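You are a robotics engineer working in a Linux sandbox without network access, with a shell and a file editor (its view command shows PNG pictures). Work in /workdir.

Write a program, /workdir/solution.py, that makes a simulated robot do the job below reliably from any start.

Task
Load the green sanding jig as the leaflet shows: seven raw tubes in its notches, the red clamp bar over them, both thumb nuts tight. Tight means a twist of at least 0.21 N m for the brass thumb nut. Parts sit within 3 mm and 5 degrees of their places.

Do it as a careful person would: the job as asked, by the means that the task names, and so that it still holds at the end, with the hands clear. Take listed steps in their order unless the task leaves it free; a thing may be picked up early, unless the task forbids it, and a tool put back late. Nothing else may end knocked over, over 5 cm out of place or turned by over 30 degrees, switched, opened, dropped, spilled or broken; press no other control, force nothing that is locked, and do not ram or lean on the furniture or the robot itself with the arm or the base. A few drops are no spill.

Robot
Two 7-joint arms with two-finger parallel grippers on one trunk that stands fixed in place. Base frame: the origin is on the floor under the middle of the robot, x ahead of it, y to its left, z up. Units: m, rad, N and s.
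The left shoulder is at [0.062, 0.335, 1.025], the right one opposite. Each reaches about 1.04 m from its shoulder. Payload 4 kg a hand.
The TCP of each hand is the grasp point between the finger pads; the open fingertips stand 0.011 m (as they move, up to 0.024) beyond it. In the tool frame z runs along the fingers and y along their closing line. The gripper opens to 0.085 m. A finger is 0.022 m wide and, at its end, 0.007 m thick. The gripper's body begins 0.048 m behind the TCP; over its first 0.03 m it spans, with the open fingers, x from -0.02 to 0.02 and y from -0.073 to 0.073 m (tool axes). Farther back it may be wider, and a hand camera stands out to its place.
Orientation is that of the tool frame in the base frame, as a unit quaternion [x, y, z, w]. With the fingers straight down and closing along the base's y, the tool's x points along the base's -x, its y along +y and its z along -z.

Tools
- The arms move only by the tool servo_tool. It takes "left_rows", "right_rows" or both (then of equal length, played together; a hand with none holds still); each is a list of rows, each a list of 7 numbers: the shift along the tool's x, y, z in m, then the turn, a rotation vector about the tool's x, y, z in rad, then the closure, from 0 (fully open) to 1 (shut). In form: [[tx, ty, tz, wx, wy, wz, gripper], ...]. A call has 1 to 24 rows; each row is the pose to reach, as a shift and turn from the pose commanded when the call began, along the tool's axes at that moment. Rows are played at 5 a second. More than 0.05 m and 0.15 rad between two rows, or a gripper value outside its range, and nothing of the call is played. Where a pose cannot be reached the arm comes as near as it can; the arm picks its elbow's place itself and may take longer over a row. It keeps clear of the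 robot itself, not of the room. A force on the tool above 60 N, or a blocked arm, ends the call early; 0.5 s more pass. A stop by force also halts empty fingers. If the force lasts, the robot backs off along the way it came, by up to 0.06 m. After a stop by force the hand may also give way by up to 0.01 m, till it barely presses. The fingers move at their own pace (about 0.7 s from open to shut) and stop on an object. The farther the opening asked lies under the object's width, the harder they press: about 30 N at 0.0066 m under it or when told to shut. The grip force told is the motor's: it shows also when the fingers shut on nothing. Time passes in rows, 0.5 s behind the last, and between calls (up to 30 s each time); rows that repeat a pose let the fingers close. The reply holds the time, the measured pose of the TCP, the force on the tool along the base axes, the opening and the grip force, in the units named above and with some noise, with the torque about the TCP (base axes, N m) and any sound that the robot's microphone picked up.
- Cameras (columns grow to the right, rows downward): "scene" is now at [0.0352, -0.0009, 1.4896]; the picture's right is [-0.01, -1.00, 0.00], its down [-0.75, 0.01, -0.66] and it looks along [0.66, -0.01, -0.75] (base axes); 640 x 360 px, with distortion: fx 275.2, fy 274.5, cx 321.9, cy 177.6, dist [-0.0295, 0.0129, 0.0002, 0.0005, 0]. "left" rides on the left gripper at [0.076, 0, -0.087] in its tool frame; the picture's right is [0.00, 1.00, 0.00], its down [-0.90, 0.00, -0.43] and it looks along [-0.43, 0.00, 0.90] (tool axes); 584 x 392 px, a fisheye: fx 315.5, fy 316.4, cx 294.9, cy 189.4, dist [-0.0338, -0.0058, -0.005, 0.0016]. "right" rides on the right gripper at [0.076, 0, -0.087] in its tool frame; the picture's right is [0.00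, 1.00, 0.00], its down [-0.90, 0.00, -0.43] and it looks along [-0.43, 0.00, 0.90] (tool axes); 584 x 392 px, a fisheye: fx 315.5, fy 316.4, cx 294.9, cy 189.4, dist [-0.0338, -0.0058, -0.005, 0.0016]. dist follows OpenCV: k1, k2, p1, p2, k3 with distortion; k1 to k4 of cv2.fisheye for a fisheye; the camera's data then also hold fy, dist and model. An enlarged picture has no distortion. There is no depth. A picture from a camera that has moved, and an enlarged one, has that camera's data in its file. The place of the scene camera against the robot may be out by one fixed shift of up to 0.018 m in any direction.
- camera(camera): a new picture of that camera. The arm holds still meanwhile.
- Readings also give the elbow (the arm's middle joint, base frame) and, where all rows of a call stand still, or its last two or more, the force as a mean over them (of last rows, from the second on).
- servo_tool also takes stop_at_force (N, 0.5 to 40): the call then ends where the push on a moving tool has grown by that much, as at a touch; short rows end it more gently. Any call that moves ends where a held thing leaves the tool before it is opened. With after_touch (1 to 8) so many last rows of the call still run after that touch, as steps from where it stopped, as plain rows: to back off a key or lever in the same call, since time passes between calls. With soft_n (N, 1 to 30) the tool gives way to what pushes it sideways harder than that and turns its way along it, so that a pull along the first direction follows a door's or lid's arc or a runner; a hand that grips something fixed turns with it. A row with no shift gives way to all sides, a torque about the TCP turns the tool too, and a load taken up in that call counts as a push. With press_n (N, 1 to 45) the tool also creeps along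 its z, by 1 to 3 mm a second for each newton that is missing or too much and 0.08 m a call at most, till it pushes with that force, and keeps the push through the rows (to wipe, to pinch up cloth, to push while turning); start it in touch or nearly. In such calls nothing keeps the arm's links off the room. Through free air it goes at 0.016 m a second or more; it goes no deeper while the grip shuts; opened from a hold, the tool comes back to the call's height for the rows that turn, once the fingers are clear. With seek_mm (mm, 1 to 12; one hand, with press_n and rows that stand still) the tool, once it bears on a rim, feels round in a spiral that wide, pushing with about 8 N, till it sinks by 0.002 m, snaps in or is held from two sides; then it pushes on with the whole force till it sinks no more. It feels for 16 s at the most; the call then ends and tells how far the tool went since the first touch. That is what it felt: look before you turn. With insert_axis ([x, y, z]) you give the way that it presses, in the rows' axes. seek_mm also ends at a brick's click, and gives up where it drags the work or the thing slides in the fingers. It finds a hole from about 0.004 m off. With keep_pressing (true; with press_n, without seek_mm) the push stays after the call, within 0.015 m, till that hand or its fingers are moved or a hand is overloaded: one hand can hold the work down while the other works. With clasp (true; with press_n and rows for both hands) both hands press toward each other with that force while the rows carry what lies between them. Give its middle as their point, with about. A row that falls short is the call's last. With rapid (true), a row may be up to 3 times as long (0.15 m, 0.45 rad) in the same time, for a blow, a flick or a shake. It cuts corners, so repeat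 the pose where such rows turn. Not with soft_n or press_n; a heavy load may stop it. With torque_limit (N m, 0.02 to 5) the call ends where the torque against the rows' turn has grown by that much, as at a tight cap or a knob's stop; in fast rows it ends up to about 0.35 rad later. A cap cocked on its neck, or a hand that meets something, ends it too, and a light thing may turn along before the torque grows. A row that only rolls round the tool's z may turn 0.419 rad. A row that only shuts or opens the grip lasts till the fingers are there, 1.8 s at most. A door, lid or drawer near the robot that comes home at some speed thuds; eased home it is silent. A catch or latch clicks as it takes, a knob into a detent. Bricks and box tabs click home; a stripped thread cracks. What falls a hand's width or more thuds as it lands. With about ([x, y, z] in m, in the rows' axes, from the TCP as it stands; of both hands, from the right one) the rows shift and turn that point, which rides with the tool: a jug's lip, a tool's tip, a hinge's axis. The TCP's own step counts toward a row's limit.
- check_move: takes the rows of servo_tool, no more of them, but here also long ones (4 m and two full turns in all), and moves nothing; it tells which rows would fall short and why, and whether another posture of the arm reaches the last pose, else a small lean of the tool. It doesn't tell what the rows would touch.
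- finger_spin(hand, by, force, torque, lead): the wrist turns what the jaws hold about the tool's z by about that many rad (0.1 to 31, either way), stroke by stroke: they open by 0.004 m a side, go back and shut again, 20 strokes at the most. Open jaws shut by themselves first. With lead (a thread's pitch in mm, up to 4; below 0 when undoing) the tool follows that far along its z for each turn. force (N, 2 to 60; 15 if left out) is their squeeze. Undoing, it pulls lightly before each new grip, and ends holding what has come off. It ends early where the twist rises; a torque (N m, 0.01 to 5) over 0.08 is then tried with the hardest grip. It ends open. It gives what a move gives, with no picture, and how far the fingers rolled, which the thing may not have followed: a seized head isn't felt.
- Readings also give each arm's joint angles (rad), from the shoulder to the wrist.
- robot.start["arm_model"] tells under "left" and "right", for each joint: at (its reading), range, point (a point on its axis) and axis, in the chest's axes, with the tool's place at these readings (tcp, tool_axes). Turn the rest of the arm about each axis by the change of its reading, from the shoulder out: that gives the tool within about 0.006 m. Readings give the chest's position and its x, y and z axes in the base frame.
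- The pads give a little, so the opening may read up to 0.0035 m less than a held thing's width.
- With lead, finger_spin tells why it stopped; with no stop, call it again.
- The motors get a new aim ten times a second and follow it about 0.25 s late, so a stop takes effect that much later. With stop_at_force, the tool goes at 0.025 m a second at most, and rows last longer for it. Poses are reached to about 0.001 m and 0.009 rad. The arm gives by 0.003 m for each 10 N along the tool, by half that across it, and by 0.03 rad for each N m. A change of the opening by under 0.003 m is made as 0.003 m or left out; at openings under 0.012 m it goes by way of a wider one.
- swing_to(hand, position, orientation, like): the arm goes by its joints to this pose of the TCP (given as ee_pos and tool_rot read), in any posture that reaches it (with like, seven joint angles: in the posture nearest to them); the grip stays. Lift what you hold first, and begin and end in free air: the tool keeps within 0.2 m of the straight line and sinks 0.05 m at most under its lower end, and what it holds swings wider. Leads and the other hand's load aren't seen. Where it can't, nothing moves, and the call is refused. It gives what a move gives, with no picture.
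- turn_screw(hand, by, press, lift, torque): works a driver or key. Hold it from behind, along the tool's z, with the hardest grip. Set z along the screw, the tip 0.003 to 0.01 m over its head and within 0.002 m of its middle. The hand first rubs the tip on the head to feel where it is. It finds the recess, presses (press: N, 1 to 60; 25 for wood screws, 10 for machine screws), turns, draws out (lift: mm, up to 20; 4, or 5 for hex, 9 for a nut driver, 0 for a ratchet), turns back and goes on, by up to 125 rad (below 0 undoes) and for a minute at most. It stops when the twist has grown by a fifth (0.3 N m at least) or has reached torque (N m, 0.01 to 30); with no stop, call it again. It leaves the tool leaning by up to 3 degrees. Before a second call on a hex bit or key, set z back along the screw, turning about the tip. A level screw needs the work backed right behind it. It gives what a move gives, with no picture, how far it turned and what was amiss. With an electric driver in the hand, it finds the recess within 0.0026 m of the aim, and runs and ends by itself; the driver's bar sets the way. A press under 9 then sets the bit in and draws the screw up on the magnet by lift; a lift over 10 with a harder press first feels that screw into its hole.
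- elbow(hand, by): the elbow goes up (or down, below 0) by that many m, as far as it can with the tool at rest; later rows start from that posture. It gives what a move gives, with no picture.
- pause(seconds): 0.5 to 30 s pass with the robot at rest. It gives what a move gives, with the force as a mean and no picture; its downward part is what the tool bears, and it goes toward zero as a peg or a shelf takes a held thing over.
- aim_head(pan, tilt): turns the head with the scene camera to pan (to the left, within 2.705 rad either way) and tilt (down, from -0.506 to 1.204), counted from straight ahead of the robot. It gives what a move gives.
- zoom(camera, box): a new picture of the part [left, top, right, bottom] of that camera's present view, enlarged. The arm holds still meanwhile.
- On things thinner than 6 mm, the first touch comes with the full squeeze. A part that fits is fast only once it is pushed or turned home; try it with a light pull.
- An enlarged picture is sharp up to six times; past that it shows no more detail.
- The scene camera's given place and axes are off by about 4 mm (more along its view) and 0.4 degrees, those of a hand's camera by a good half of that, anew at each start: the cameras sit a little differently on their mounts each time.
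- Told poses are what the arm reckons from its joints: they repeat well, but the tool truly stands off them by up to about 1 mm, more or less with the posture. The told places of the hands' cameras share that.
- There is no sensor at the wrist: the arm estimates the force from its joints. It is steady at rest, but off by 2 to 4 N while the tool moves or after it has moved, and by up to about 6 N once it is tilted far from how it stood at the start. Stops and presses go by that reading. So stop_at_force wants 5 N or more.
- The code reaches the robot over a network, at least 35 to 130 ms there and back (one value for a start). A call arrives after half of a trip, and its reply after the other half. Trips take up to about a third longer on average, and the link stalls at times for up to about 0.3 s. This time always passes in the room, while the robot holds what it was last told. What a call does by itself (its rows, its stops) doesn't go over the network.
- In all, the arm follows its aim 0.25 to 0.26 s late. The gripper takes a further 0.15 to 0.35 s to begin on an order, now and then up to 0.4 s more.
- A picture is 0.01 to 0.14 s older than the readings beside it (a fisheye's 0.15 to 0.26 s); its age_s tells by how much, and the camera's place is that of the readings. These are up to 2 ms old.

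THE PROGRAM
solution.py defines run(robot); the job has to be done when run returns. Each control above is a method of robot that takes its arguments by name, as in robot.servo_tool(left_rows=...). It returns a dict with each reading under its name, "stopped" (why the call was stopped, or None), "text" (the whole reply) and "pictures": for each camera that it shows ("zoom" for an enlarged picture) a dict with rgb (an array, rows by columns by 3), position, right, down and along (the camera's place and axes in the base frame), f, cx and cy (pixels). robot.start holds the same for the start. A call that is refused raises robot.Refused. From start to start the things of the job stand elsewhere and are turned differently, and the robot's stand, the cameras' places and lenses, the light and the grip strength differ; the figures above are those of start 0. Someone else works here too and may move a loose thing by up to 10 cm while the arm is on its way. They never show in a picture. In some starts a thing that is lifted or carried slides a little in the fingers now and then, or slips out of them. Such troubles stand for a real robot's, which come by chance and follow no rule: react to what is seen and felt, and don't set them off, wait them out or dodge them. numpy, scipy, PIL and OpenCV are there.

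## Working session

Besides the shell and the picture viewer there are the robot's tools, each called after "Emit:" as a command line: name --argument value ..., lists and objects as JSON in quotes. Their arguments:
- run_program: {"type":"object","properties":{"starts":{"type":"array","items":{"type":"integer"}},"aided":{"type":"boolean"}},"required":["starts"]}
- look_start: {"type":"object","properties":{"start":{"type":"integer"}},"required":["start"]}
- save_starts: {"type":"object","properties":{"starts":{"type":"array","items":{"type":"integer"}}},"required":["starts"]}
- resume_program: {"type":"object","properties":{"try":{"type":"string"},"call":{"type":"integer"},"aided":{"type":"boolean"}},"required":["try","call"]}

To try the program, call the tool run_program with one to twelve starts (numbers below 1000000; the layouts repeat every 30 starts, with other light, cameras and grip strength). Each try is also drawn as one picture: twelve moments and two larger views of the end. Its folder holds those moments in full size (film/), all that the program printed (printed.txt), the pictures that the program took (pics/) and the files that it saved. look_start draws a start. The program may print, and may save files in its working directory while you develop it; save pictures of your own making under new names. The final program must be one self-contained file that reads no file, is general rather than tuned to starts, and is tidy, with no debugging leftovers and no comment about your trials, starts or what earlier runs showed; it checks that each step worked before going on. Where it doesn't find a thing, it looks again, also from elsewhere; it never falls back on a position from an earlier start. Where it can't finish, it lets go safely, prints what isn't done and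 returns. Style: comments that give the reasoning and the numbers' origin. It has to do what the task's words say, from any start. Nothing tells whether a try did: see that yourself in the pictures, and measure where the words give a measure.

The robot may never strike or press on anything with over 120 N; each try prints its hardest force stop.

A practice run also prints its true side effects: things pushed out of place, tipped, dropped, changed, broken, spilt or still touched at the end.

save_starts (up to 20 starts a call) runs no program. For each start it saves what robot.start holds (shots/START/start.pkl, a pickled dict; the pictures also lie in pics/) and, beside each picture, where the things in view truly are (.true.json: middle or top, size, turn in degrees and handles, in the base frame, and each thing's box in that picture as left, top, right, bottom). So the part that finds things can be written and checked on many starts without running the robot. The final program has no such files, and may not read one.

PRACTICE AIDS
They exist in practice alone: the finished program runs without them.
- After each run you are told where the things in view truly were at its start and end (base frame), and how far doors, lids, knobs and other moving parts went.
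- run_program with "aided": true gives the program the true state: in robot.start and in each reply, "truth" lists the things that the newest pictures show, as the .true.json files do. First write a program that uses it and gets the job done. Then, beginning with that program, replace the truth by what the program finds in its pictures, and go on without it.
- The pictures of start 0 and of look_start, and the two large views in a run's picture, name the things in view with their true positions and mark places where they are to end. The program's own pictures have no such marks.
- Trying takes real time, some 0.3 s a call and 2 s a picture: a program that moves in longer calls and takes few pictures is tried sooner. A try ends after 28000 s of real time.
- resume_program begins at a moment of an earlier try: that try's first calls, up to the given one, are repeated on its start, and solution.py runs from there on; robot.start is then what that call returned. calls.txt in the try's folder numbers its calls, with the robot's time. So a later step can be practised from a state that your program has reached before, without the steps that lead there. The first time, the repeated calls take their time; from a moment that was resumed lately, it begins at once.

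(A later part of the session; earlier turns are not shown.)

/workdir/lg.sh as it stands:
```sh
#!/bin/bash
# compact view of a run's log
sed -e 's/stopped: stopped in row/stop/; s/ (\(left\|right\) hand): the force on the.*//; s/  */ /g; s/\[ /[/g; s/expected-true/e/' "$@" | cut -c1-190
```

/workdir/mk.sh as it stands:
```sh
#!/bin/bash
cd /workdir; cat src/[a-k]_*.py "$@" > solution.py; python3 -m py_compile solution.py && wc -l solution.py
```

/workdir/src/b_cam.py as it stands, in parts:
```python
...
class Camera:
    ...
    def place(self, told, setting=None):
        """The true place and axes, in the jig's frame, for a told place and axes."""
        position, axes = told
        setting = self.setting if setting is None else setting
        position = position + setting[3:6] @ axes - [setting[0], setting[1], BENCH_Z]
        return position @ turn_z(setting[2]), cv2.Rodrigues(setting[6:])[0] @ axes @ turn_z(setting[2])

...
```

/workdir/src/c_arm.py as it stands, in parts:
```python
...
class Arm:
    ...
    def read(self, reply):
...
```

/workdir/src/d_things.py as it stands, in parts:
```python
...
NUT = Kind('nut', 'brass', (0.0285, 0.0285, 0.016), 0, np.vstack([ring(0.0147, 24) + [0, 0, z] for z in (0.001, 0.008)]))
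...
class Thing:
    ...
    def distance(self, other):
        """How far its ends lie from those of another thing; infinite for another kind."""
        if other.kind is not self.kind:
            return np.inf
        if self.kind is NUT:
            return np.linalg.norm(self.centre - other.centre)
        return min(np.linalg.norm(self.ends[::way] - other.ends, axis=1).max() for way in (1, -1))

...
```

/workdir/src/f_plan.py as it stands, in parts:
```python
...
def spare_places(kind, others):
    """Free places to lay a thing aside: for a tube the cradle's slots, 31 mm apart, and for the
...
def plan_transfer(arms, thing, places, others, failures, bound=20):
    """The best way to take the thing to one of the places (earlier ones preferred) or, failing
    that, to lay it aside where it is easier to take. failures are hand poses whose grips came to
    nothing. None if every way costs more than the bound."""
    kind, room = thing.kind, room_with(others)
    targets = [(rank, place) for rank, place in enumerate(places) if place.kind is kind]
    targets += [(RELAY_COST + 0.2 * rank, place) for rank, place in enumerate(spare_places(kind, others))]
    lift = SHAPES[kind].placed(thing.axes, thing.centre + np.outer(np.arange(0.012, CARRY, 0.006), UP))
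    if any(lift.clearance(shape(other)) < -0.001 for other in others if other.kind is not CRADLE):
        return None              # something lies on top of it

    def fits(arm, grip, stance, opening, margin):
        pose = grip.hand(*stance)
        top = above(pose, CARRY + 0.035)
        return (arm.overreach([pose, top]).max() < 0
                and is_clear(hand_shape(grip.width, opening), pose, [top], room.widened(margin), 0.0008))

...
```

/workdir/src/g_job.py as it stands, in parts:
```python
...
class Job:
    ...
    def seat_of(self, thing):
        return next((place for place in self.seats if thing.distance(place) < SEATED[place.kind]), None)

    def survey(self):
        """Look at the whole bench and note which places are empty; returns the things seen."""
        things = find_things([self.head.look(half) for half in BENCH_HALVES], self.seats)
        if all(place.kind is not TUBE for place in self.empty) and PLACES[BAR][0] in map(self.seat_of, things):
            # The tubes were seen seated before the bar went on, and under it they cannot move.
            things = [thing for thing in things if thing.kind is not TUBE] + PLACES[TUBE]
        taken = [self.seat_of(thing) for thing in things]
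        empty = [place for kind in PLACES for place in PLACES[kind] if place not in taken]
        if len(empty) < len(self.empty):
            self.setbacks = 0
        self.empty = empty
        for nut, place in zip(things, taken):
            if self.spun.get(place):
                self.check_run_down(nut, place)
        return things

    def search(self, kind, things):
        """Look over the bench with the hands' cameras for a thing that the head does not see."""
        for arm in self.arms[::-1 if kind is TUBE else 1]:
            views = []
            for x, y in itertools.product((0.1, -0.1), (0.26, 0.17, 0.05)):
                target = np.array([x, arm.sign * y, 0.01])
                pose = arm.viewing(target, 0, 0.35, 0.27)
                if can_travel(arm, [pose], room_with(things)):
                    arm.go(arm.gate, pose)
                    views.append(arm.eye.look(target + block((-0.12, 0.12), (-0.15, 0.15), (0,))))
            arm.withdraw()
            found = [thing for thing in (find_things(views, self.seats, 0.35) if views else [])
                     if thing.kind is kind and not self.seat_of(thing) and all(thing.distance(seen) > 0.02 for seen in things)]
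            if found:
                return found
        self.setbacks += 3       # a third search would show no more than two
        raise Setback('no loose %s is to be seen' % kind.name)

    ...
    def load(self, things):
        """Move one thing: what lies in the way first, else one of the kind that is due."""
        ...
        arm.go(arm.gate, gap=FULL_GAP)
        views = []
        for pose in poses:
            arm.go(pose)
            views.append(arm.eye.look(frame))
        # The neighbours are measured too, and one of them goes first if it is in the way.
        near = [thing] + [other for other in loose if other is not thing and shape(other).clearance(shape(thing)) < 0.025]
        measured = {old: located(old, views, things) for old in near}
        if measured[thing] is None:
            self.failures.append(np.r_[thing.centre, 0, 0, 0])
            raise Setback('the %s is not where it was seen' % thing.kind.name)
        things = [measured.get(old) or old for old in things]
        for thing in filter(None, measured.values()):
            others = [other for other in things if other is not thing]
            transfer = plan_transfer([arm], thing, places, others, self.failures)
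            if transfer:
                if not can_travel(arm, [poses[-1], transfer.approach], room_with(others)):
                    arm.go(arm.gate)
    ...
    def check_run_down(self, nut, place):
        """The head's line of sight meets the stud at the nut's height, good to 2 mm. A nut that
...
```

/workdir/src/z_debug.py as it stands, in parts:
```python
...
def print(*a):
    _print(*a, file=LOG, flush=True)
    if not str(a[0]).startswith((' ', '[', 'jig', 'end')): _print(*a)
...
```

```bash
cd /workdir && for s in 101 109; do echo == $s; ./lg.sh runs/026_start$s/log.txt | grep -v "^ end\|carried" | sed -n 30,62p; done
```

```text
== 101
[133] t 229 survey ctttttttbnn seated [0.8 2. 1. 2.9] moved ['tube[-1. 0. 28. 180. 0.]']
 located tube[-1.1 -289.4 22. 0. -0. ] err [-1.1 -0.4 0. ] h0 t0 -> ('[0.3 -1.1 0.1] h4 t0', 'sup 0.67', 'p0')
 located tube[-0.5 -320.4 22. -0. -0. ] err [-0.5 -0.4 0. ] h-0 t0 -> ('[0.2 -1.2 0.1] h4 t0', 'sup 0.69', 'p0')
 [138] right along 0 tilt 0.15 beyond 17.5 open 19 h 0 roll 0.0 -> tube[0. -28. 28. -0. 0.] roll 0.0 via 0
 DROP tube 11/14 [-2.7 -75.5 100.7]
Looking again: dropped on purpose
[151] t 259 survey ctttttttbnn seated [1.4 1.2 1.2 1.1 2. ] moved ['tube[0. -84. 28. 0. 0.]']
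 located tube[-0.8 -320.5 22. 0. -0. ] err [-0.8 -0.5 0. ] h1 t0 -> ('[0.5 -1.5 0. ] h8 t0', 'sup 0.69', 'p-0')
 located tube[-0.8 -351.3 22. -0. -0. ] err [-0.8 -0.3 0. ] h-1 t0 -> ('[0.3 -1.9 0.1] h11 t0', 'sup 0.82', 'p-0')
 [156] right along 0 tilt 0.15 beyond 17.5 open 19 h 0 roll 0.0 -> tube[0. -28. 28. -0. 0.] roll 0.0 via 0
 put e [1. -0. -0.] h-0 t0
[169] t 293 survey ctttttttbnn seated [1.6 1.7 1.2 2.8 1.4 3. ] moved ['tube[-1. -28. 28. 0. 0.]']
 located tube[-0.9 -351.7 22. 0.2 -0. ] err [-0.9 -0.7 0. ] h3 t0 -> ('[0.4 -1.6 0. ] h8 t0', 'sup 0.82', 'p-0')
 [174] right along 0 tilt 0.00 beyond 17.5 open 31 h 0 roll 0.0 -> tube[0.1 -164.9 22. -0.1 0. ] roll 0.0 via 0
 put e [0.1 -0.9 0. ] h-1 t0
[187] t 329 survey ctttttttbnn seated [0.9 1.1 3.4 1.2 1.2 2.6] moved ['tube[0. -164. 22. 0. 0.]']
 located tube[-0.8 -164.3 22. -0.1 -0. ] err [-0.8 -0.3 0. ] h-2 t0 -> ('[0.9 -1.1 0. ] h-1 t0', 'sup 0.69', 'p-0')
 [192] right along 0 tilt 0.00 beyond 17.5 open 31 h -0 roll 0.0 -> tube[-0.3 -164.8 22. -0. 0. ] roll 0.0 via 0
 put e [0.7 -0.8 -0. ] h-0 t0
[205] t 364 survey ctttttttbnn seated [0.8 2.7 1.8 2.9 1.1 1.8] moved []
 located tube[-1.4 -164. 22. -0. -0. ] err [-0.4 0. 0. ] h-0 t0 -> ('[0.3 -0.3 0.1] h-2 t0', 'sup 0.69', 'p0')
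 [210] right along 0 tilt 0.00 beyond 17.5 open 31 h -0 roll 0.0 -> tube[-0.3 -164.7 22. -0.1 0. ] roll 0.0 via 0
 put e [-0.3 -0.7 -0. ] h-1 t0
[223] t 399 survey ctttttttbnn seated [2.2 1.9 3. 1.2 2.6 0.9] moved []
 located tube[-1. -164. 22. -0.1 -0. ] err [-1. -0. 0.] h-2 t0 -> ('[0. -0.8 0. ] h-0 t0', 'sup 0.69', 'p-0')
 [228] right along 0 tilt 0.00 beyond 17.5 open 31 h -0 roll 0.0 -> tube[-0.1 -164.7 22. -0.1 0. ] roll 0.0 via 0
 put e [0.9 0.3 -0. ] h-2 t0
[241] t 433 survey ctttttttbnn seated [1.1 1.3 3.2 1.1 1.1 2.7] moved []
 located tube[-1.6 -164.4 22. 0.2 -0. ] err [-0.6 0.6 0. ] h3 t0 -> ('[0.9 -0.4 0. ] h4 t0', 'sup 0.69', 'p-0')
 [246] right along 0 tilt 0.00 beyond 17.5 open 31 h 0 roll 0.0 -> tube[-0.1 -164.6 22. -0.1 0. ] roll 0.0 via 0
 put e [0.9 -0.6 -0. ] h-2 t0
[259] t 470 survey ctttttttbnn seated [1. 3.3 1.2 1.3 1. 2.4] moved []
 located tube[-1.3 -164.1 22. -0.2 -0. ] err [-0.3 -0.1 0. ] h-4 t0 -> ('[1.1 -1. 0.1] h-4 t0', 'sup 0.71', 'p0')
== 109
 [140] right along 0 tilt 0.15 beyond 17.5 open 19 h -2 roll 0.0 -> tube[0. -28. 28. 0. 0.] roll 0.0 via 0
 DROP tube 12/14 [-3. -53.3 99.4]
Looking again: dropped on purpose
[153] t 271 survey ctttttttbnn seated [0.8 2.6 0.8 0.9 0.5] moved ['tube[-1. -56. 28. 0. 0.]']
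 located tube[-7.2 -331.7 22. -2.2 -0. ] err [-1.2 -0.7 0. ] h-3 t0 -> ('[0.5 -1.9 0. ] h4 t0', 'sup 0.70', 'p0')
 located tube[-8.5 -362.6 22. -2.1 -0. ] err [-0.5 -0.6 0. ] h-2 t0 -> ('[1.2 -2.4 0.1] h8 t0', 'sup 0.79', 'p0')
 [158] right along 0 tilt 0.15 beyond 17.5 open 19 h -2 roll 0.0 -> tube[0. -84. 28. -0. 0.] roll 0.0 via 0
 put e [0. 0. -0.] h0 t0
[171] t 305 survey ctttttttbnn seated [1.7 0.8 1.1 0.9 1. 1.9] moved ['tube[0. -84. 28. 0. 0.]']
 located tube[-8.4 -362.9 22. -2.1 -0. ] err [-1.4 -0.9 0. ] h-2 t0 -> ('[0.4 -1.9 0.1] h3 t0', 'sup 0.74', 'p0')
 [176] right along 0 tilt 0.00 beyond 17.5 open 31 h -2 roll 0.0 -> tube[-0.4 -176. 22. -2.3 0. ] roll 0.0 via 0
 put e [0.6 -1. 0. ] h-4 t0
[189] t 340 survey ctttttttbnn seated [1.6 0.8 2.8 0.8 1.7 1.1] moved ['tube[-1. -175. 22. -2. 0.]']
 located tube[-1.7 -175.1 22. -2.3 -0. ] err [-0.7 -0.1 0. ] h-5 t0 -> ('[1.3 -1.1 0. ] h-3 t0', 'sup 0.70', 'p-0')
 [194] right along 0 tilt 0.00 beyond 17.5 open 31 h -2 roll 0.0 -> tube[-0.4 -175.9 22. -2.3 0. ] roll 0.0 via 0
 put e [0.6 0.1 -0. ] h12 t0
[207] t 376 survey ctttttttbnn seated [1.5 0.6 1. 0.7 1.7 1.8] moved ['tube[-1. -176. 22. -3. 0.]']
 located tube[-1.7 -175.3 22. -2.6 -0. ] err [-0.7 0.7 0. ] h7 t0 -> ('[1.3 -0.2 0.1] h10 t0', 'sup 0.70', 'p0')
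 [212] right along 0 tilt 0.00 beyond 17.5 open 31 h -2 roll 0.0 -> tube[-0.5 -175.8 22. -2.3 0. ] roll 0.0 via 0
 put e [0.5 -0.8 -0. ] h-5 t0
[225] t 411 survey ctttttttbnn seated [1.4 1.7 1.4 0.8 1.1 2.1] moved ['tube[-1. -175. 22. -2. 0.]']
 located tube[-1.3 -175. 22. -2.3 -0. ] err [-0.3 -0. 0. ] h-4 t0 -> ('[1.6 -0.9 0.1] h-1 t0', 'sup 0.70', 'p0')
 [230] right along 0 tilt 0.00 beyond 17.5 open 31 h -2 roll 0.0 -> tube[-0.4 -175.8 22. -2.3 0. ] roll 0.0 via 0
 put e [0.6 -0.8 -0. ] h-5 t0
[243] t 446 survey ctttttttbnn seated [1.5 0.7 1.9 0.8 1. 2.2] moved []
 located tube[-1.8 -175. 22. -2.4 -0. ] err [-0.8 -0. 0. ] h-6 t0 -> ('[1. -1.1 0.1] h-4 t0', 'sup 0.70', 'p0')
 [248] right along 0 tilt 0.00 beyond 17.5 open 31 h -2 roll 0.0 -> tube[-0.4 -175.7 22. -2.3 0. ] roll 0.0 via 0
 put e [0.6 -0.7 -0. ] h-5 t0
[261] t 482 survey ctttttttbnn seated [1.4 1. 1.1 0.9 1.6 1. ] moved []
 located tube[-1.7 -174.7 22. -2.3 -0. ] err [-0.7 0.3 0. ] h-5 t0 -> ('[1.3 -0.6 0.1] h-2 t0', 'sup 0.70', 'p0')
 [266] right along 0 tilt 0.00 beyond 17.5 open 31 h -2 roll 0.0 -> tube[-0.4 -175.7 22. -2.3 0. ] roll 0.0 via 0
 put e [0.6 -0.7 -0. ] h-5 t0
[279] t 517 survey ctttttttbnn seated [1.6 0.7 2.8 0.9 1.2 1. ] moved []
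```

```bash
cd /workdir && for d in $(ls -dv runs/02[3-6]_start*); do echo -n "${d#runs/} $(grep SLIDE $d/log.txt | awk '{printf "%s%s ",$1,$3}' | tr -d '[' | tr ']' ':')| "; done; echo; grep -h "SLIDE" runs/026*/log.txt | tr -s ' ' | head -50
```

```text
023_start4 67:tube 69:tube 170:bar 171:bar 173:bar | 023_start5 67:tube 69:tube 170:bar | 023_start6 86:tube | 023_start7 | 023_start8 118:tube 120:tube 135:tube 137:tube | 023_start9 | 023_start10 86:tube 155:tube | 023_start11 | 023_start12 117:tube | 023_start13 | 023_start14 | 023_start15 188:nut 205:nut 206:nut | 024_start16 67:tube 153:tube | 024_start17 206:nut 207:nut 208:nut | 024_start18 | 024_start19 | 024_start20 50:tube 206:nut 207:nut | 024_start22 | 024_start23 51:tube 52:tube 69:tube 70:tube 227:nut | 024_start24 152:tube 206:nut 207:nut 208:nut | 024_start25 66:tube 68:tube 205:nut 206:nut 207:nut | 024_start26 219:nut 220:nut 221:nut | 024_start27 119:tube 121:tube 172:bar 173:bar | 024_start29 156:tube | 025_start26 217:nut 218:nut 219:nut | 025_start28 183:bar | 025_start30 | 025_start31 90:tube | 025_start51 | 025_start53 54:tube 55:tube 74:tube 75:tube 130:tube 131:tube 240:nut | 026_start100 201:tube | 026_start101 89:tube 91:tube | 026_start102 143:tube 161:tube | 026_start103 | 026_start104 | 026_start105 125:tube 127:tube 216:bar 234:bar 252:nut 269:nut 270:nut | 026_start106 | 026_start107 270:nut 271:nut 272:nut | 026_start108 234:bar 288:nut | 026_start109 398:tube | 026_start110 53:tube | 026_start111 | 
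 [201] SLIDE tube [21.2 -0.3 18.8 3. ] -> [21.3 -0.5 19.3 0. ] z 100
 [89] SLIDE tube [-0.5 -0. 17.8 0. ] -> [-0.9 -0.5 18.5 2. ] z 100
 [91] SLIDE tube [-0.6 0.3 17.9 2. ] -> [-0.5 0.6 17.7 0. ] z 45
 [143] SLIDE tube [-0.2 -0.2 21.5 0. ] -> [-0.5 -0.1 20.9 7. ] z 103
 [161] SLIDE tube [ 0.7 0.2 21.5 79. ] -> [ 1.1 0.5 22.3 86. ] z 102
 [125] SLIDE tube [-1. 0.5 17.7 0. ] -> [-0.4 0.1 17.5 2. ] z 100
 [127] SLIDE tube [-0.7 -0.6 17.3 2. ] -> [-0.8 -0.4 17.7 0. ] z 46
 [216] SLIDE bar [-0.5 -0.1 19.9 0. ] -> [-1. 0.1 26.3 0. ] z 101
 [234] SLIDE bar [-0.2 0.7 19.7 3. ] -> [-0.1 0.1 20.4 1. ] z 101
 [252] SLIDE nut [ 0.6 0.2 18. 7. ] -> [ 0.1 -0.2 17.9 0. ] z 106
 [269] SLIDE nut [-0.1 -0.1 18.2 8. ] -> [ 0.4 -0.4 18.3 5. ] z 106
 [270] SLIDE nut [ 0.4 -0.4 18.3 5. ] -> [ 0.6 -0.2 18.3 2. ] z 104
 [270] SLIDE nut [ 1.3 -0.1 20.1 0. ] -> [ 1.4 -0. 19.4 3. ] z 106
 [271] SLIDE nut [ 1.4 -0. 19.4 3. ] -> [ 1.1 0.6 19.9 7. ] z 106
 [272] SLIDE nut [ 1.1 0.6 19.9 7. ] -> [ 1. -0.1 18.2 0. ] z 80
 [234] SLIDE bar [34. 0.7 28.9 15. ] -> [33.2 -0. 28.8 2. ] z 101
 [288] SLIDE nut [ 2.5 -1. 24.1 39. ] -> [ 3.5 -0. 21.9 42. ] z 93
 [398] SLIDE tube [-3.3 -0.5 17.1 0. ] -> [-2.9 0. 19.4 0. ] z 55
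 [53] SLIDE tube [-0.4 0.3 21.3 0. ] -> [-0.4 -0. 21. 7. ] z 100
```

```bash
cd /workdir && for s in 102 100 106 108; do echo == $s; ./lg.sh runs/026_start$s/log.txt | grep -v "^ end\|nutx" | awk '/DROP (nut|bar)/{f=1} f' | grep -v "Looking again: there" | head -34 | cut -c1-150; done
```

```text
== 102
 DROP bar 18/19 [-110. 0. 101.6]
Looking again: dropped on purpose
[225] t 390 survey cbnnttttttt seated [2.1 0. 0. 0. 0. 0. 0. 0. ] moved ['bar[-111. 0. 40. -90. 0.]']
 located nut[99.4 243.3 8. 0. 0. ] err [-0.6 0.3 -0. ] h0 t0 -> ('[-0.4 -0.1 0. ] h0 t0', 'sup 0.90', 'p0')
 [230] left along 0 tilt 0.30 beyond 19.5 open 46 h 0 roll 0.0 -> nut[-110. 113. 62. -0. 0.] roll 0.0 via 0
 [237] MOVED nut[-17. 298. 14. 77. 0.] -> nut[-554. 335. -675. -149. 0.] hand 209 -> 209
 [237] ['heard: thud, thud, thud']
 DROP nut 12/14 [-95.1 126.7 105.2]
Looking again: dropped on purpose
 [238] MOVED nut[-554. 335. -675. -149. 0.] -> nut[-788. 46. -726. 73. 0.] hand 928 -> 928
 [239] MOVED nut[-788. 46. -726. 73. 0.] -> nut[-816. -46. -726. 73. 0.] hand 1085 -> 1092
 [240] MOVED nut[-816. -46. -726. 73. 0.] -> nut[-829. -87. -726. -107. 0.] hand 1121 -> 1096
[243] t 420 survey cbnttttttt seated [1.6 0. 0. 0. 0. 0. 0. 0. ] moved ['nut[-829. -87. -726. -107. 0.]']
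 located nut[-86.5 296.6 8. 0. 0. ] err [-0.5 -0.4 -0. ] h0 t0 -> ('[-0.1 -0.5 -0. ] h0 t0', 'sup 0.90', 'p0')
 [248] left along 0 tilt 0.45 beyond 21.5 open 46 h 90 roll 0.0 -> nut[-110. 113. 62. 22.5 0. ] roll 0.0 via 0
 [253] carried gap 28.8 e [0. 0. 0.] h0 t0
 [254] stop 15
 put e [0. 0. -0.] h0 t0
[260] t 453 survey cbnttttttt seated [1.6 1.3 0. 0. 0. 0. 0. 0. 0. ] moved ['nut[-110. 113. 62. -132. 0.]']
 located nut[-104.4 101.2 18. 0. 0. ] err [5.6 -11.8 -44. ] h0 t0 -> ('[-0.2 -0.1 2. ] h0 t0', 'sup 0.85', 'p0')
[283] t 489 survey cbnttttttt seated [1.7 1.4 0. 0. 0. 0. 0. 0. 0. ] moved []
 located nut[-104.1 101.1 18. 0. 0. ] err [5.9 -11.9 -44. ] h0 t0 -> ('[-0.4 -0.7 -0.1] h0 t0', 'sup 0.67', 'p0')
[307] t 531 survey cbnttttttt seated [1.7 1.3 0. 0. 0. 0. 0. 0. 0. ] moved []
 located nut[-103.8 101.3 18. 0. 0. ] err [6.2 -11.7 -44. ] h0 t0 -> ('[-0.1 -0.2 2.2] h0 t0', 'sup 0.85', 'p0')
[330] t 567 survey cbnttttttt seated [1.7 1.3 0. 0. 0. 0. 0. 0. 0. ] moved []
 located nut[-104.4 100.8 18. 0. 0. ] err [5.6 -12.2 -44. ] h0 t0 -> ('[-0.5 -0.3 0.6] h0 t0', 'sup 0.83', 'p0')
[354] t 610 survey cbnttttttt seated [1.8 1.4 0. 0. 0. 0. 0. 0. 0. ] moved []
 located nut[-103.7 100.5 18. 0. 0. ] err [6.3 -12.5 -44. ] h0 t0 -> ('[0. -0.3 1.9] h0 t0', 'sup 0.85', 'p0')
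[377] t 646 survey cbnttttttt seated [1.8 1.4 0. 0. 0. 0. 0. 0. 0. ] moved []
 located nut[-103.7 100.9 18. 0. 0. ] err [6.3 -12.1 -44. ] h0 t0 -> ('[-0.4 -0.8 0.3] h0 t0', 'sup 0.72', 'p0')
[401] t 689 survey cbnttttttt seated [1.7 1.4 0. 0. 0. 0. 0. 0. 0. ] moved []
 located nut[-103.9 101.7 18. 0. 0. ] err [6.1 -11.3 -44. ] h0 t0 -> ('[-0.3 0.1 2.1] h0 t0', 'sup 0.85', 'p0')
[424] t 725 survey cbnttttttt seated [1.7 1.4 0. 0. 0. 0. 0. 0. 0. ] moved []
 located nut[-103.8 100.9 18. 0. 0. ] err [6.2 -12.1 -44. ] h0 t0 -> ('[-0.5 -0.7 0.3] h0 t0', 'sup 0.67', 'p0')
== 100
 DROP bar 1/17 [-47. 203.9 63.9]
Looking again: dropped on purpose
[228] t 386 survey ctttttttbnn seated [0.8 0.6 1.1 1.1 1. 1.1 1.1] moved ['bar[-47. 205. 6. -6. 0.]']
 located bar[-47.3 205.6 6. -6. 0. ] err [-0.3 0.6 0. ] h-0 t0 -> ('[-0.6 -0.1 0. ] h-1 t0', 'sup 0.92', 'p0')
 [233] left along 17 tilt 0.00 beyond 19.5 open 42 h -6 roll 0.0 -> bar[-110. 0. 40.3 -90. -0. ] roll 0.0 via 0
 [240] carried gap 24.1 e [0. 0. 0.] h-0 t0
 put e [0. 1. 0.3] h-0 t0
[248] t 423 survey cbnnttttttt seated [1.2 0. 0. 0. 0. 0. 0. 0. ] moved ['bar[-110. -1. 40. -90. 0.]']
 located nut[26.7 279.8 8. 0. 0. ] err [-2.3 -0.2 -0. ] h0 t0 -> ('[-0.5 0.1 -0. ] h0 t0', 'sup 0.86', 'p0')
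 [254] left along 0 tilt 0.00 beyond 17.5 open 46 h -0 roll 0.0 -> nut[-110. 113. 62. -22.5 0. ] roll 0.0 via 0
 DROP nut 5/13 [-2.1 243.1 103.3]
Looking again: dropped on purpose
[267] t 455 survey cbnnttttttt seated [1.3 0. 0. 0. 0. 0. 0. 0. ] moved ['nut[6. 257. 14. -29. 0.]']
 located nut[8.3 261.1 8. 0. 0. ] err [2.3 4.1 -6. ] h0 t90 -> ('[1.8 5.2 -6. ] h0 t90', 'sup 0.44', 'p0')
 [272] left along 0 tilt 0.00 beyond 17.5 open 46 h -0 roll 0.0 -> nut[-110. 113. 62. -22.5 0. ] roll 0.0 via 0
Looking again: the fingers do not hold the nut
[283] t 481 survey cbnnttttttt seated [1.3 0. 0. 0. 0. 0. 0. 0. ] moved ['nut[0. 261. 14. 0. 0.]']
 located nut[-0.7 269.1 8. 0. 0. ] err [-0.7 8.1 -6. ] h0 t90 -> ('[-0.6 5.3 -6. ] h0 t90', 'sup 0.45', 'p0')
 [288] left along 0 tilt 0.00 beyond 17.5 open 46 h 0 roll 0.0 -> nut[-110. 113. 62. -22.5 0. ] roll 0.0 via 0
Looking again: the fingers do not hold the nut
[299] t 508 survey cbnnttttttt seated [1.2 0. 0. 0. 0. 0. 0. 0. ] moved ['nut[0. 267. 14. 0. 0.]']
 located nut[101.9 270.5 8. 0. 0. ] err [-2.1 -0.5 -0. ] h0 t0 -> ('[-0.5 -0.2 -0. ] h0 t0', 'sup 0.90', 'p0')
 [304] left along 0 tilt 0.15 beyond 19.5 open 46 h 0 roll 0.0 -> nut[-110. 113. 62. -22.5 0. ] roll 0.0 via 0
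 [309] carried gap 28.9 e [0. 0. -1.] h0 t0
 put e [0. 0. -0.] h0 t0
[316] t 540 survey cbnnttttttt seated [1.3 1.3 0. 0. 0. 0. 0. 0. 0. ] moved ['nut[-110. 113. 62. -176. 0.]']
 located nut[-0.6 274.3 8. 0. 0. ] err [-0.6 7.3 -6. ] h0 t90 -> ('[-0.5 4.4 -6. ] h0 t90', 'sup 0.45', 'p0')
 [322] left along 0 tilt 0.00 beyond 17.5 open 46 h -23 roll 0.0 -> nut[-110. -113. 62. -45. 0.] roll 0.0 via 0
Looking again: the fingers do not hold the nut
[333] t 568 survey cbnnttttttt seated [1.3 1.3 0. 0. 0. 0. 0. 0. 0. ] moved ['nut[1. 271. 14. -23. 0.]']
 located nut[2.6 276.2 8. 0. 0. ] err [1.6 5.2 -6. ] h0 t90 -> None
Looking again: the nut is not where it was seen
[343] t 583 survey cbnnttttttt seated [1.3 1.4 0. 0. 0. 0. 0. 0. 0. ] moved []
 located nut[2.5 275.7 8. 0. 0. ] err [1.5 4.7 -6. ] h0 t90 -> ('[0.2 5.2 -6. ] h0 t90', 'sup 0.42', 'p0')
== 106
 DROP nut 35/45 [-55.9 4.3 105.7]
Looking again: dropped on purpose
[275] t 501 survey cbnnttttttt seated [1. 1.8 0. 0. 0. 0. 0. 0. 0. ] moved ['nut[0. 11. 39. -138. 0.]']
 located nut[14.4 11.6 18. 0. 0. ] err [14.4 0.6 -21. ] h0 t149 -> ('[0.7 -2.2 -7.4] h0 t149', 'sup 0.90', 'p0')
[285] t 518 survey cbnnttttttt seated [1. 1.8 0. 0. 0. 0. 0. 0. 0. ] moved []
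 located nut[14.6 11.6 18. 0. 0. ] err [14.6 0.6 -21. ] h0 t149 -> ('[-0.1 -1.9 -6.9] h0 t149', 'sup 0.90', 'p0')
[295] t 533 survey cbnnttttttt seated [1. 1.8 0. 0. 0. 0. 0. 0. 0. ] moved []
 located nut[14.6 11.7 18. 0. 0. ] err [14.6 0.7 -21. ] h0 t149 -> ('[0.8 -1.9 -7.4] h0 t149', 'sup 0.90', 'p0')
[305] t 549 survey cbnnttttttt seated [1.1 1.8 0. 0. 0. 0. 0. 0. 0. ] moved []
 located nut[14.6 11.7 18. 0. 0. ] err [14.6 0.7 -21. ] h0 t149 -> ('[0. -1.9 -6.5] h0 t149', 'sup 0.90', 'p0')
[315] t 564 survey cbnnttttttt seated [1. 1.8 0. 0. 0. 0. 0. 0. 0. ] moved []
 located nut[14.5 11.7 18. 0. 0. ] err [14.5 0.7 -21. ] h0 t149 -> ('[0.5 -1.8 -7.5] h0 t149', 'sup 0.90', 'p0')
[325] t 581 survey cbnnttttttt seated [1. 1.8 0. 0. 0. 0. 0. 0. 0. ] moved []
 located nut[14.5 11.7 18. 0. 0. ] err [14.5 0.7 -21. ] h0 t149 -> ('[-0.2 -1.9 -6.3] h0 t149', 'sup 0.90', 'p0')
[335] t 597 survey cbnnttttttt seated [1.1 1.8 0. 0. 0. 0. 0. 0. 0. ] moved []
 located nut[14.5 11.6 18. 0. 0. ] err [14.5 0.6 -21. ] h0 t149 -> ('[0.6 -1.8 -7.3] h0 t149', 'sup 0.90', 'p0')
[345] t 614 survey cbnnttttttt seated [1.1 1.8 0. 0. 0. 0. 0. 0. 0. ] moved []
 located nut[14.6 11.7 18. 0. 0. ] err [14.6 0.7 -21. ] h0 t149 -> ('[0. -1.9 -7. ] h0 t149', 'sup 0.90', 'p0')
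[355] t 630 survey cbnnttttttt seated [1. 1.8 0. 0. 0. 0. 0. 0. 0. ] moved []
 located nut[14.6 11.7 18. 0. 0. ] err [14.6 0.7 -21. ] h0 t149 -> ('[0.7 -2.1 -7.7] h0 t149', 'sup 0.90', 'p0')
[365] t 647 survey cbnnttttttt seated [1. 1.8 0. 0. 0. 0. 0. 0. 0. ] moved []
 located nut[14.5 11.7 18. 0. 0. ] err [14.5 0.7 -21. ] h0 t149 -> ('[-0.1 -2.1 -6.5] h0 t149', 'sup 0.90', 'p0')
Not done, as go after go went wrong: 1 nut(s) not in place, the left nut not tight, the right nut not tight.
end t 662 real 579 ['tube[-1. -84. 28. 0. 0.]', 'tube[0. -56. 28. 0. 0.]', 'tube[-1. -27. 28. 0. 0.]', 'tube[0. 0. 28. 0. 0.]', 'tube[0. 28. 28. 0. 0.
== 108
 DROP bar 11/19 [-74.4 80. 101.6]
Looking again: dropped on purpose
[223] t 383 survey ctttttttbnn seated [2.2 2.2 2.3 2.6 2.6 2.2 1.5] moved ['bar[-84. 96. 38. -77. 0.]']
 located bar[-65.4 95.4 16. -65.1 0. ] err [18.6 -0.6 -22. ] h208 t15 -> ('[0.2 -0.1 -1.5] h6 t15', 'sup 0.93', 'p236')
 located nut[-78.7 224. 8. 0. 0. ] err [-1.7 0. -0. ] h0 t0 -> ('[-0. 0.3 -0. ] h0 t0', 'sup 0.90', 'p0')
 [229] right along -34 tilt 0.30 beyond 19.5 open 42 h 103 roll 0.0 -> bar[-110. 0. 40.3 90. 0. ] roll 0.0 via 2
 [234] SLIDE bar [34. 0.7 28.9 15. ] -> [33.2 -0. 28.8 2. ] z 101
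 [234] carried gap 23.9 e [0. 0. -1.] h0 t2
 put e [0. -1. 0.3] h0 t0
[242] t 422 survey cbnnttttttt seated [1.2 0. 0. 0. 0. 0. 0. 0. ] moved ['bar[-110. 1. 40. -90. 0.]']
 located nut[-78.7 224. 8. 0. 0. ] err [-1.7 0. -0. ] h0 t0 -> ('[-0.7 0.2 -0. ] h0 t0', 'sup 0.89', 'p0')
 [247] left along 0 tilt 0.00 beyond 17.5 open 46 h 0 roll 0.0 -> nut[-110. 113. 62. -22.5 0. ] roll 0.0 via 0
 [252] carried gap 28.8 e [0. 0. 1.] h0 t0
 [253] stop 13
 put e [0. 0. -0.] h0 t0
[259] t 453 survey cbnnttttttt seated [1.5 1.3 0. 0. 0. 0. 0. 0. 0. ] moved ['nut[-110. 113. 62. 100. 0.]']
 located nut[5.7 227. 8. 0. 0. ] err [-2.3 0. -0. ] h0 t0 -> ('[-0.7 0.1 0. ] h0 t0', 'sup 0.89', 'p0')
 [264] left along 0 tilt 0.00 beyond 17.5 open 46 h 0 roll 0.0 -> nut[-110. -113. 62. -45. 0.] roll 0.0 via 0
 DROP nut 10/19 [-47.9 67.9 103.4]
Looking again: dropped on purpose
[277] t 482 survey cbnnttttttt seated [1.2 1.4 0. 0. 0. 0. 0. 0. 0. ] moved ['nut[-51. 74. 38. -145. 0.]']
 located nut[-36.6 75.4 18. 0. 0. ] err [14.4 1.4 -20. ] h0 t44 -> ('[-0.6 -2.3 -1.7] h0 t44', 'sup 0.72', 'p0')
 [282] right along 0 tilt 0.15 beyond 23.2 open 46 h 68 roll 0.0 -> nut[-110. -113. 62. 22.5 0. ] roll 0.0 via 0
 [286] carried gap 28.4 e [-2. -1. 1.] h0 t40
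 [287] stop 9
 [288] SLIDE nut [2.5 -1. 24.1 39. ] -> [3.5 -0. 21.9 42. ] z 93
Looking again: the nut does not go down into its place
 [291] stop 12
[297] t 539 survey cbnnttttttt seated [1.1 1.4 0. 0. 0. 0. 0. 0. 0. ] moved []
 located nut[-37.1 74.7 18. 0. 0. ] err [13.9 0.7 -20. ] h0 t35 -> ('[-0.9 -2.7 -1.7] h0 t35', 'sup 0.69', 'p0')
 [302] left along 0 tilt 0.00 beyond 21.5 open 46 h -23 roll 0.0 -> nut[-110. -113. 62. -45. 0.] roll 0.0 via 0
Looking again: the fingers do not hold the nut
 [306] stop 3
 [308] MOVED nut[-51. 71. 40. 149. 0.] -> nut[-53. 68. 35. 109. 0.] hand 20 -> 76
```

```bash
cd /workdir && python3 - <<'EOF'
p='src/g_job.py'; s=open(p).read()
old=s[s.index("        for nut, place in zip(things, taken):"):s.index("    def search(self")]
new="""        for nut, place in zip(things, taken):
            if self.spun.get(place):
                self.check_run_down(nut, place)
        # A seat fixes a thing's pose better than the head can see it.
        return [place or thing for thing, place in zip(things, taken)]

"""
s=s.replace(old,new)
open(p,'w').write(s)
EOF
cat vis.py | head -40; cat t12.py | head -60; python3 - <<'EOF'
import json,glob
for s in range(30):
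    t=json.load(open(glob.glob(f'/workdir/shots/{s}/pics/*scene*.true.json')[0]))
    t=t['things'] if isinstance(t,dict) and 'things' in t else t
    c=[x for x in t if 'cradle' in x['name']]
    print(s,[ (x.get('centre') or x.get('middle'),x['yaw']) for x in c],end='; ')
EOF
```

```text
import glob,pickle,sys,time
exec(''.join(open(f).read() for f in sorted(glob.glob('src/[a-k]_*.py'))))
np.set_printoptions(suppress=True,linewidth=170,precision=2)
STARTS=[0,1,6,11,12,16,18,21,23,24,27,29]
def load(s,run='016'):
    D=pickle.load(open(f'runs/{run}_start{s}/collect.pkl','rb'))
    cams={n:Camera(None,n,None,[0.7,0,0],None if n=='scene' else True) for n in('scene','left','right')}
    V=[]
    for d in D['log']:
        rgb=cv2.imdecode(d['rgb'],1); v=View(cams[d['cam']],d['told'],rgb,d['f'],d['centre']); v.tag=d['tag']; v.rgb=rgb; v.thing=d.get('thing'); v.truth=d['truth']; V.append(v)
    return D,cams,V
def draw(v,outlines,project,k=1):
    im=cv2.resize(np.uint8(255*(v.rgb/255.)**0.7),None,fx=k,fy=k,interpolation=cv2.INTER_CUBIC)
    for o in outlines:
        if o.view is not v: continue
        for p,e,s,seen in zip(project(v,o.points),o.edge,o.strength,o.seen):
            if not seen: continue
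            cv2.circle(im,tuple(np.int32((p+.5)*k)),1,(0,0,255),-1)
            if s>0: cv2.circle(im,tuple(np.int32((e+.5)*k)),1,(255,int(255*s),0),-1)
    return im
def save(ims,n,name='tmp/m.png'):
    h=max(i.shape[0] for i in ims);w=max(i.shape[1] for i in ims)
    W=np.zeros((h*((len(ims)+n-1)//n),w*n,3),np.uint8)
    for k,i in enumerate(ims):
        if i.ndim==2: i=np.repeat(np.uint8(np.clip(np.nan_to_num(i),0,1)*255)[...,None],3,2)
        W[k//n*h:k//n*h+i.shape[0],k%n*w:k%n*w+i.shape[1]]=i
    cv2.imwrite(name,W[...,::-1])
def calibrated(s,run='016',verbose=False):
    D,cams,V=load(s,run)
    if s%30 in(0,12): D['jig'][0]=0.735
    S=cams['scene']
    a=spot_jig(S,[V[0]],0.2,0.008,np.radians(np.arange(-12,13,4)))
    b=spot_jig(S,V[1:4],0.016,0.002,np.radians(np.arange(-3,3.1,1))); c0=S.jig.copy()
    D['out']={'scene':calibrate(S,V[1:4])}
    line=f'{s} {a:.2f} {b:.2f} {(c0-D["jig"])*1000} {(S.setting-np.r_[D["jig"],np.zeros(6)])*1000}'
    for n in('right','left'):
        vs=[v for v in V if v.camera.name==n and v.tag=='cal']
        cams[n].setting[:3]=S.jig
        a=spot_jig(cams[n],vs,0.04,0.002)
        pl,mk=D['out'][n]=calibrate(cams[n],vs)
exec(open('vis.py').read())
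import json
class Fake:
    def __init__(s,n): s.start=pickle.load(open(f'shots/{n}/start.pkl','rb'))
def desc(t):
    g=t.grip
    return '%s%s: %s a%.0f t%.2f b%.1f o%.0f h%.0f r%.1f ->y%.0f h%.0f r%.1f v%d'%(g.kind.name,np.int32(t.lying.pose[:3]*1000),t.arm.side[0],g.along*1000,g.tilt,g.beyond*1000,t.opening*1000,t.take[3]*57.3,t.take[5],t.target.centre[1]*1000,t.target.heading*57.3,t.roll,len(t.route)-2)
def simulate(s,jig,things,verbose=True):
    job=Job(Fake(s))
    for a in job.arms: a.eye.setting[:3]=jig
    state={'things':things}
    job.survey=lambda: state['things']
    def handle(wanted,things,places):
        t0=time.time()
        t,thing,others,looks=job.choose(wanted,things,places)
        g=t.grip; plain=g.kind is TUBE and abs(g.along)<0.001 and t.roll==0 and t.take[5]==0 and abs(t.lying.centre[2]-0.022)<0.001 and t.target.centre[1]>-0.1
        if verbose>1 or verbose and (t.cost>4 or g.tilt<0 or time.time()-t0>3): print('   ',desc(t),'c%.1f %.1fs'%(t.cost,time.time()-t0))
        state['things']=others+[t.target]
        if g.kind is NUT: job.threaded+=[p for p in PLACES[NUT] if p.distance(t.target)<0.001]
    job.handle=handle
    try: job.load()
    except Trouble as e: print('   TROUBLE',e,[np.int32(t.pose*1000) for t in state['things'] if not job.place_of(t)])
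if __name__=='__main__':
  for s in map(int,sys.argv[1:]):
    D,cams,V=calibrated(s); print(s,D['jig'])
    simulate(s,D['jig'],find_things(V[2:4]),1)
0 [([0.71, -0.281, 0.751], -2.0)]; 1 [([0.665, -0.234, 0.751], -3.0)]; 2 [([0.618, -0.241, 0.751], 0.0)]; 3 [([0.665, -0.282, 0.751], -3.0)]; 4 []; 5 [([0.68, -0.28, 0.751], -2.0)]; 6 [([0.685, -0.23, 0.751], 0.0)]; 7 [([0.675, -0.279, 0.751], -2.0)]; 8 [([0.685, -0.18, 0.751], 0.0)]; 9 [([0.677, -0.178, 0.751], -1.0)]; 10 [([0.674, -0.241, 0.751], 3.0)]; 11 [([0.685, -0.18, 0.751], 0.0)]; 12 [([0.672, -0.143, 0.751], 2.0)]; 13 [([0.685, -0.23, 0.751], 0.0)]; 14 [([0.72, -0.287, 0.751], -2.0)]; 15 [([0.627, -0.234, 0.751], 1.0)]; 16 [([0.673, -0.189, 0.751], 1.0)]; 17 [([0.666, -0.234, 0.751], -2.0)]; 18 [([0.682, -0.237, 0.751], 2.0)]; 19 [([0.681, -0.191, 0.751], -2.0)]; 20 []; 21 [([0.685, -0.28, 0.751], 0.0)]; 22 [([0.706, -0.191, 0.751], -4.0)]; 23 [([0.674, -0.282, 0.751], -1.0)]; 24 [([0.666, -0.345, 0.751], -2.0)]; 25 [([0.666, -0.278, 0.751], 0.0)]; 26 [([0.715, -0.138, 0.751], -4.0)]; 27 [([0.685, -0.23, 0.751], 0.0)]; 28 [([0.663, -0.186, 0.751], 4.0)]; 29 [([0.669, -0.135, 0.751], 1.0)]; 
```

```bash
cd /workdir && python3 - <<'EOF'
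p='src/f_plan.py'; s=open(p).read()
s=s.replace("""for rank, place in enumerate(spare_places(kind, others))]
""","""for rank, place in enumerate(spare_places(kind, others))
                if place.distance(thing) > 0.02]
""")
open(p,'w').write(s)
p='src/g_job.py'; s=open(p).read()
s=s.replace("""        if measured[thing] is None:
""","""        if measured[thing] is None or thing.kind is NUT and self.seat_of(measured[thing]):
""")
open(p,'w').write(s)
EOF
./mk.sh src/z_debug.py
```

```text
1431 solution.py
```

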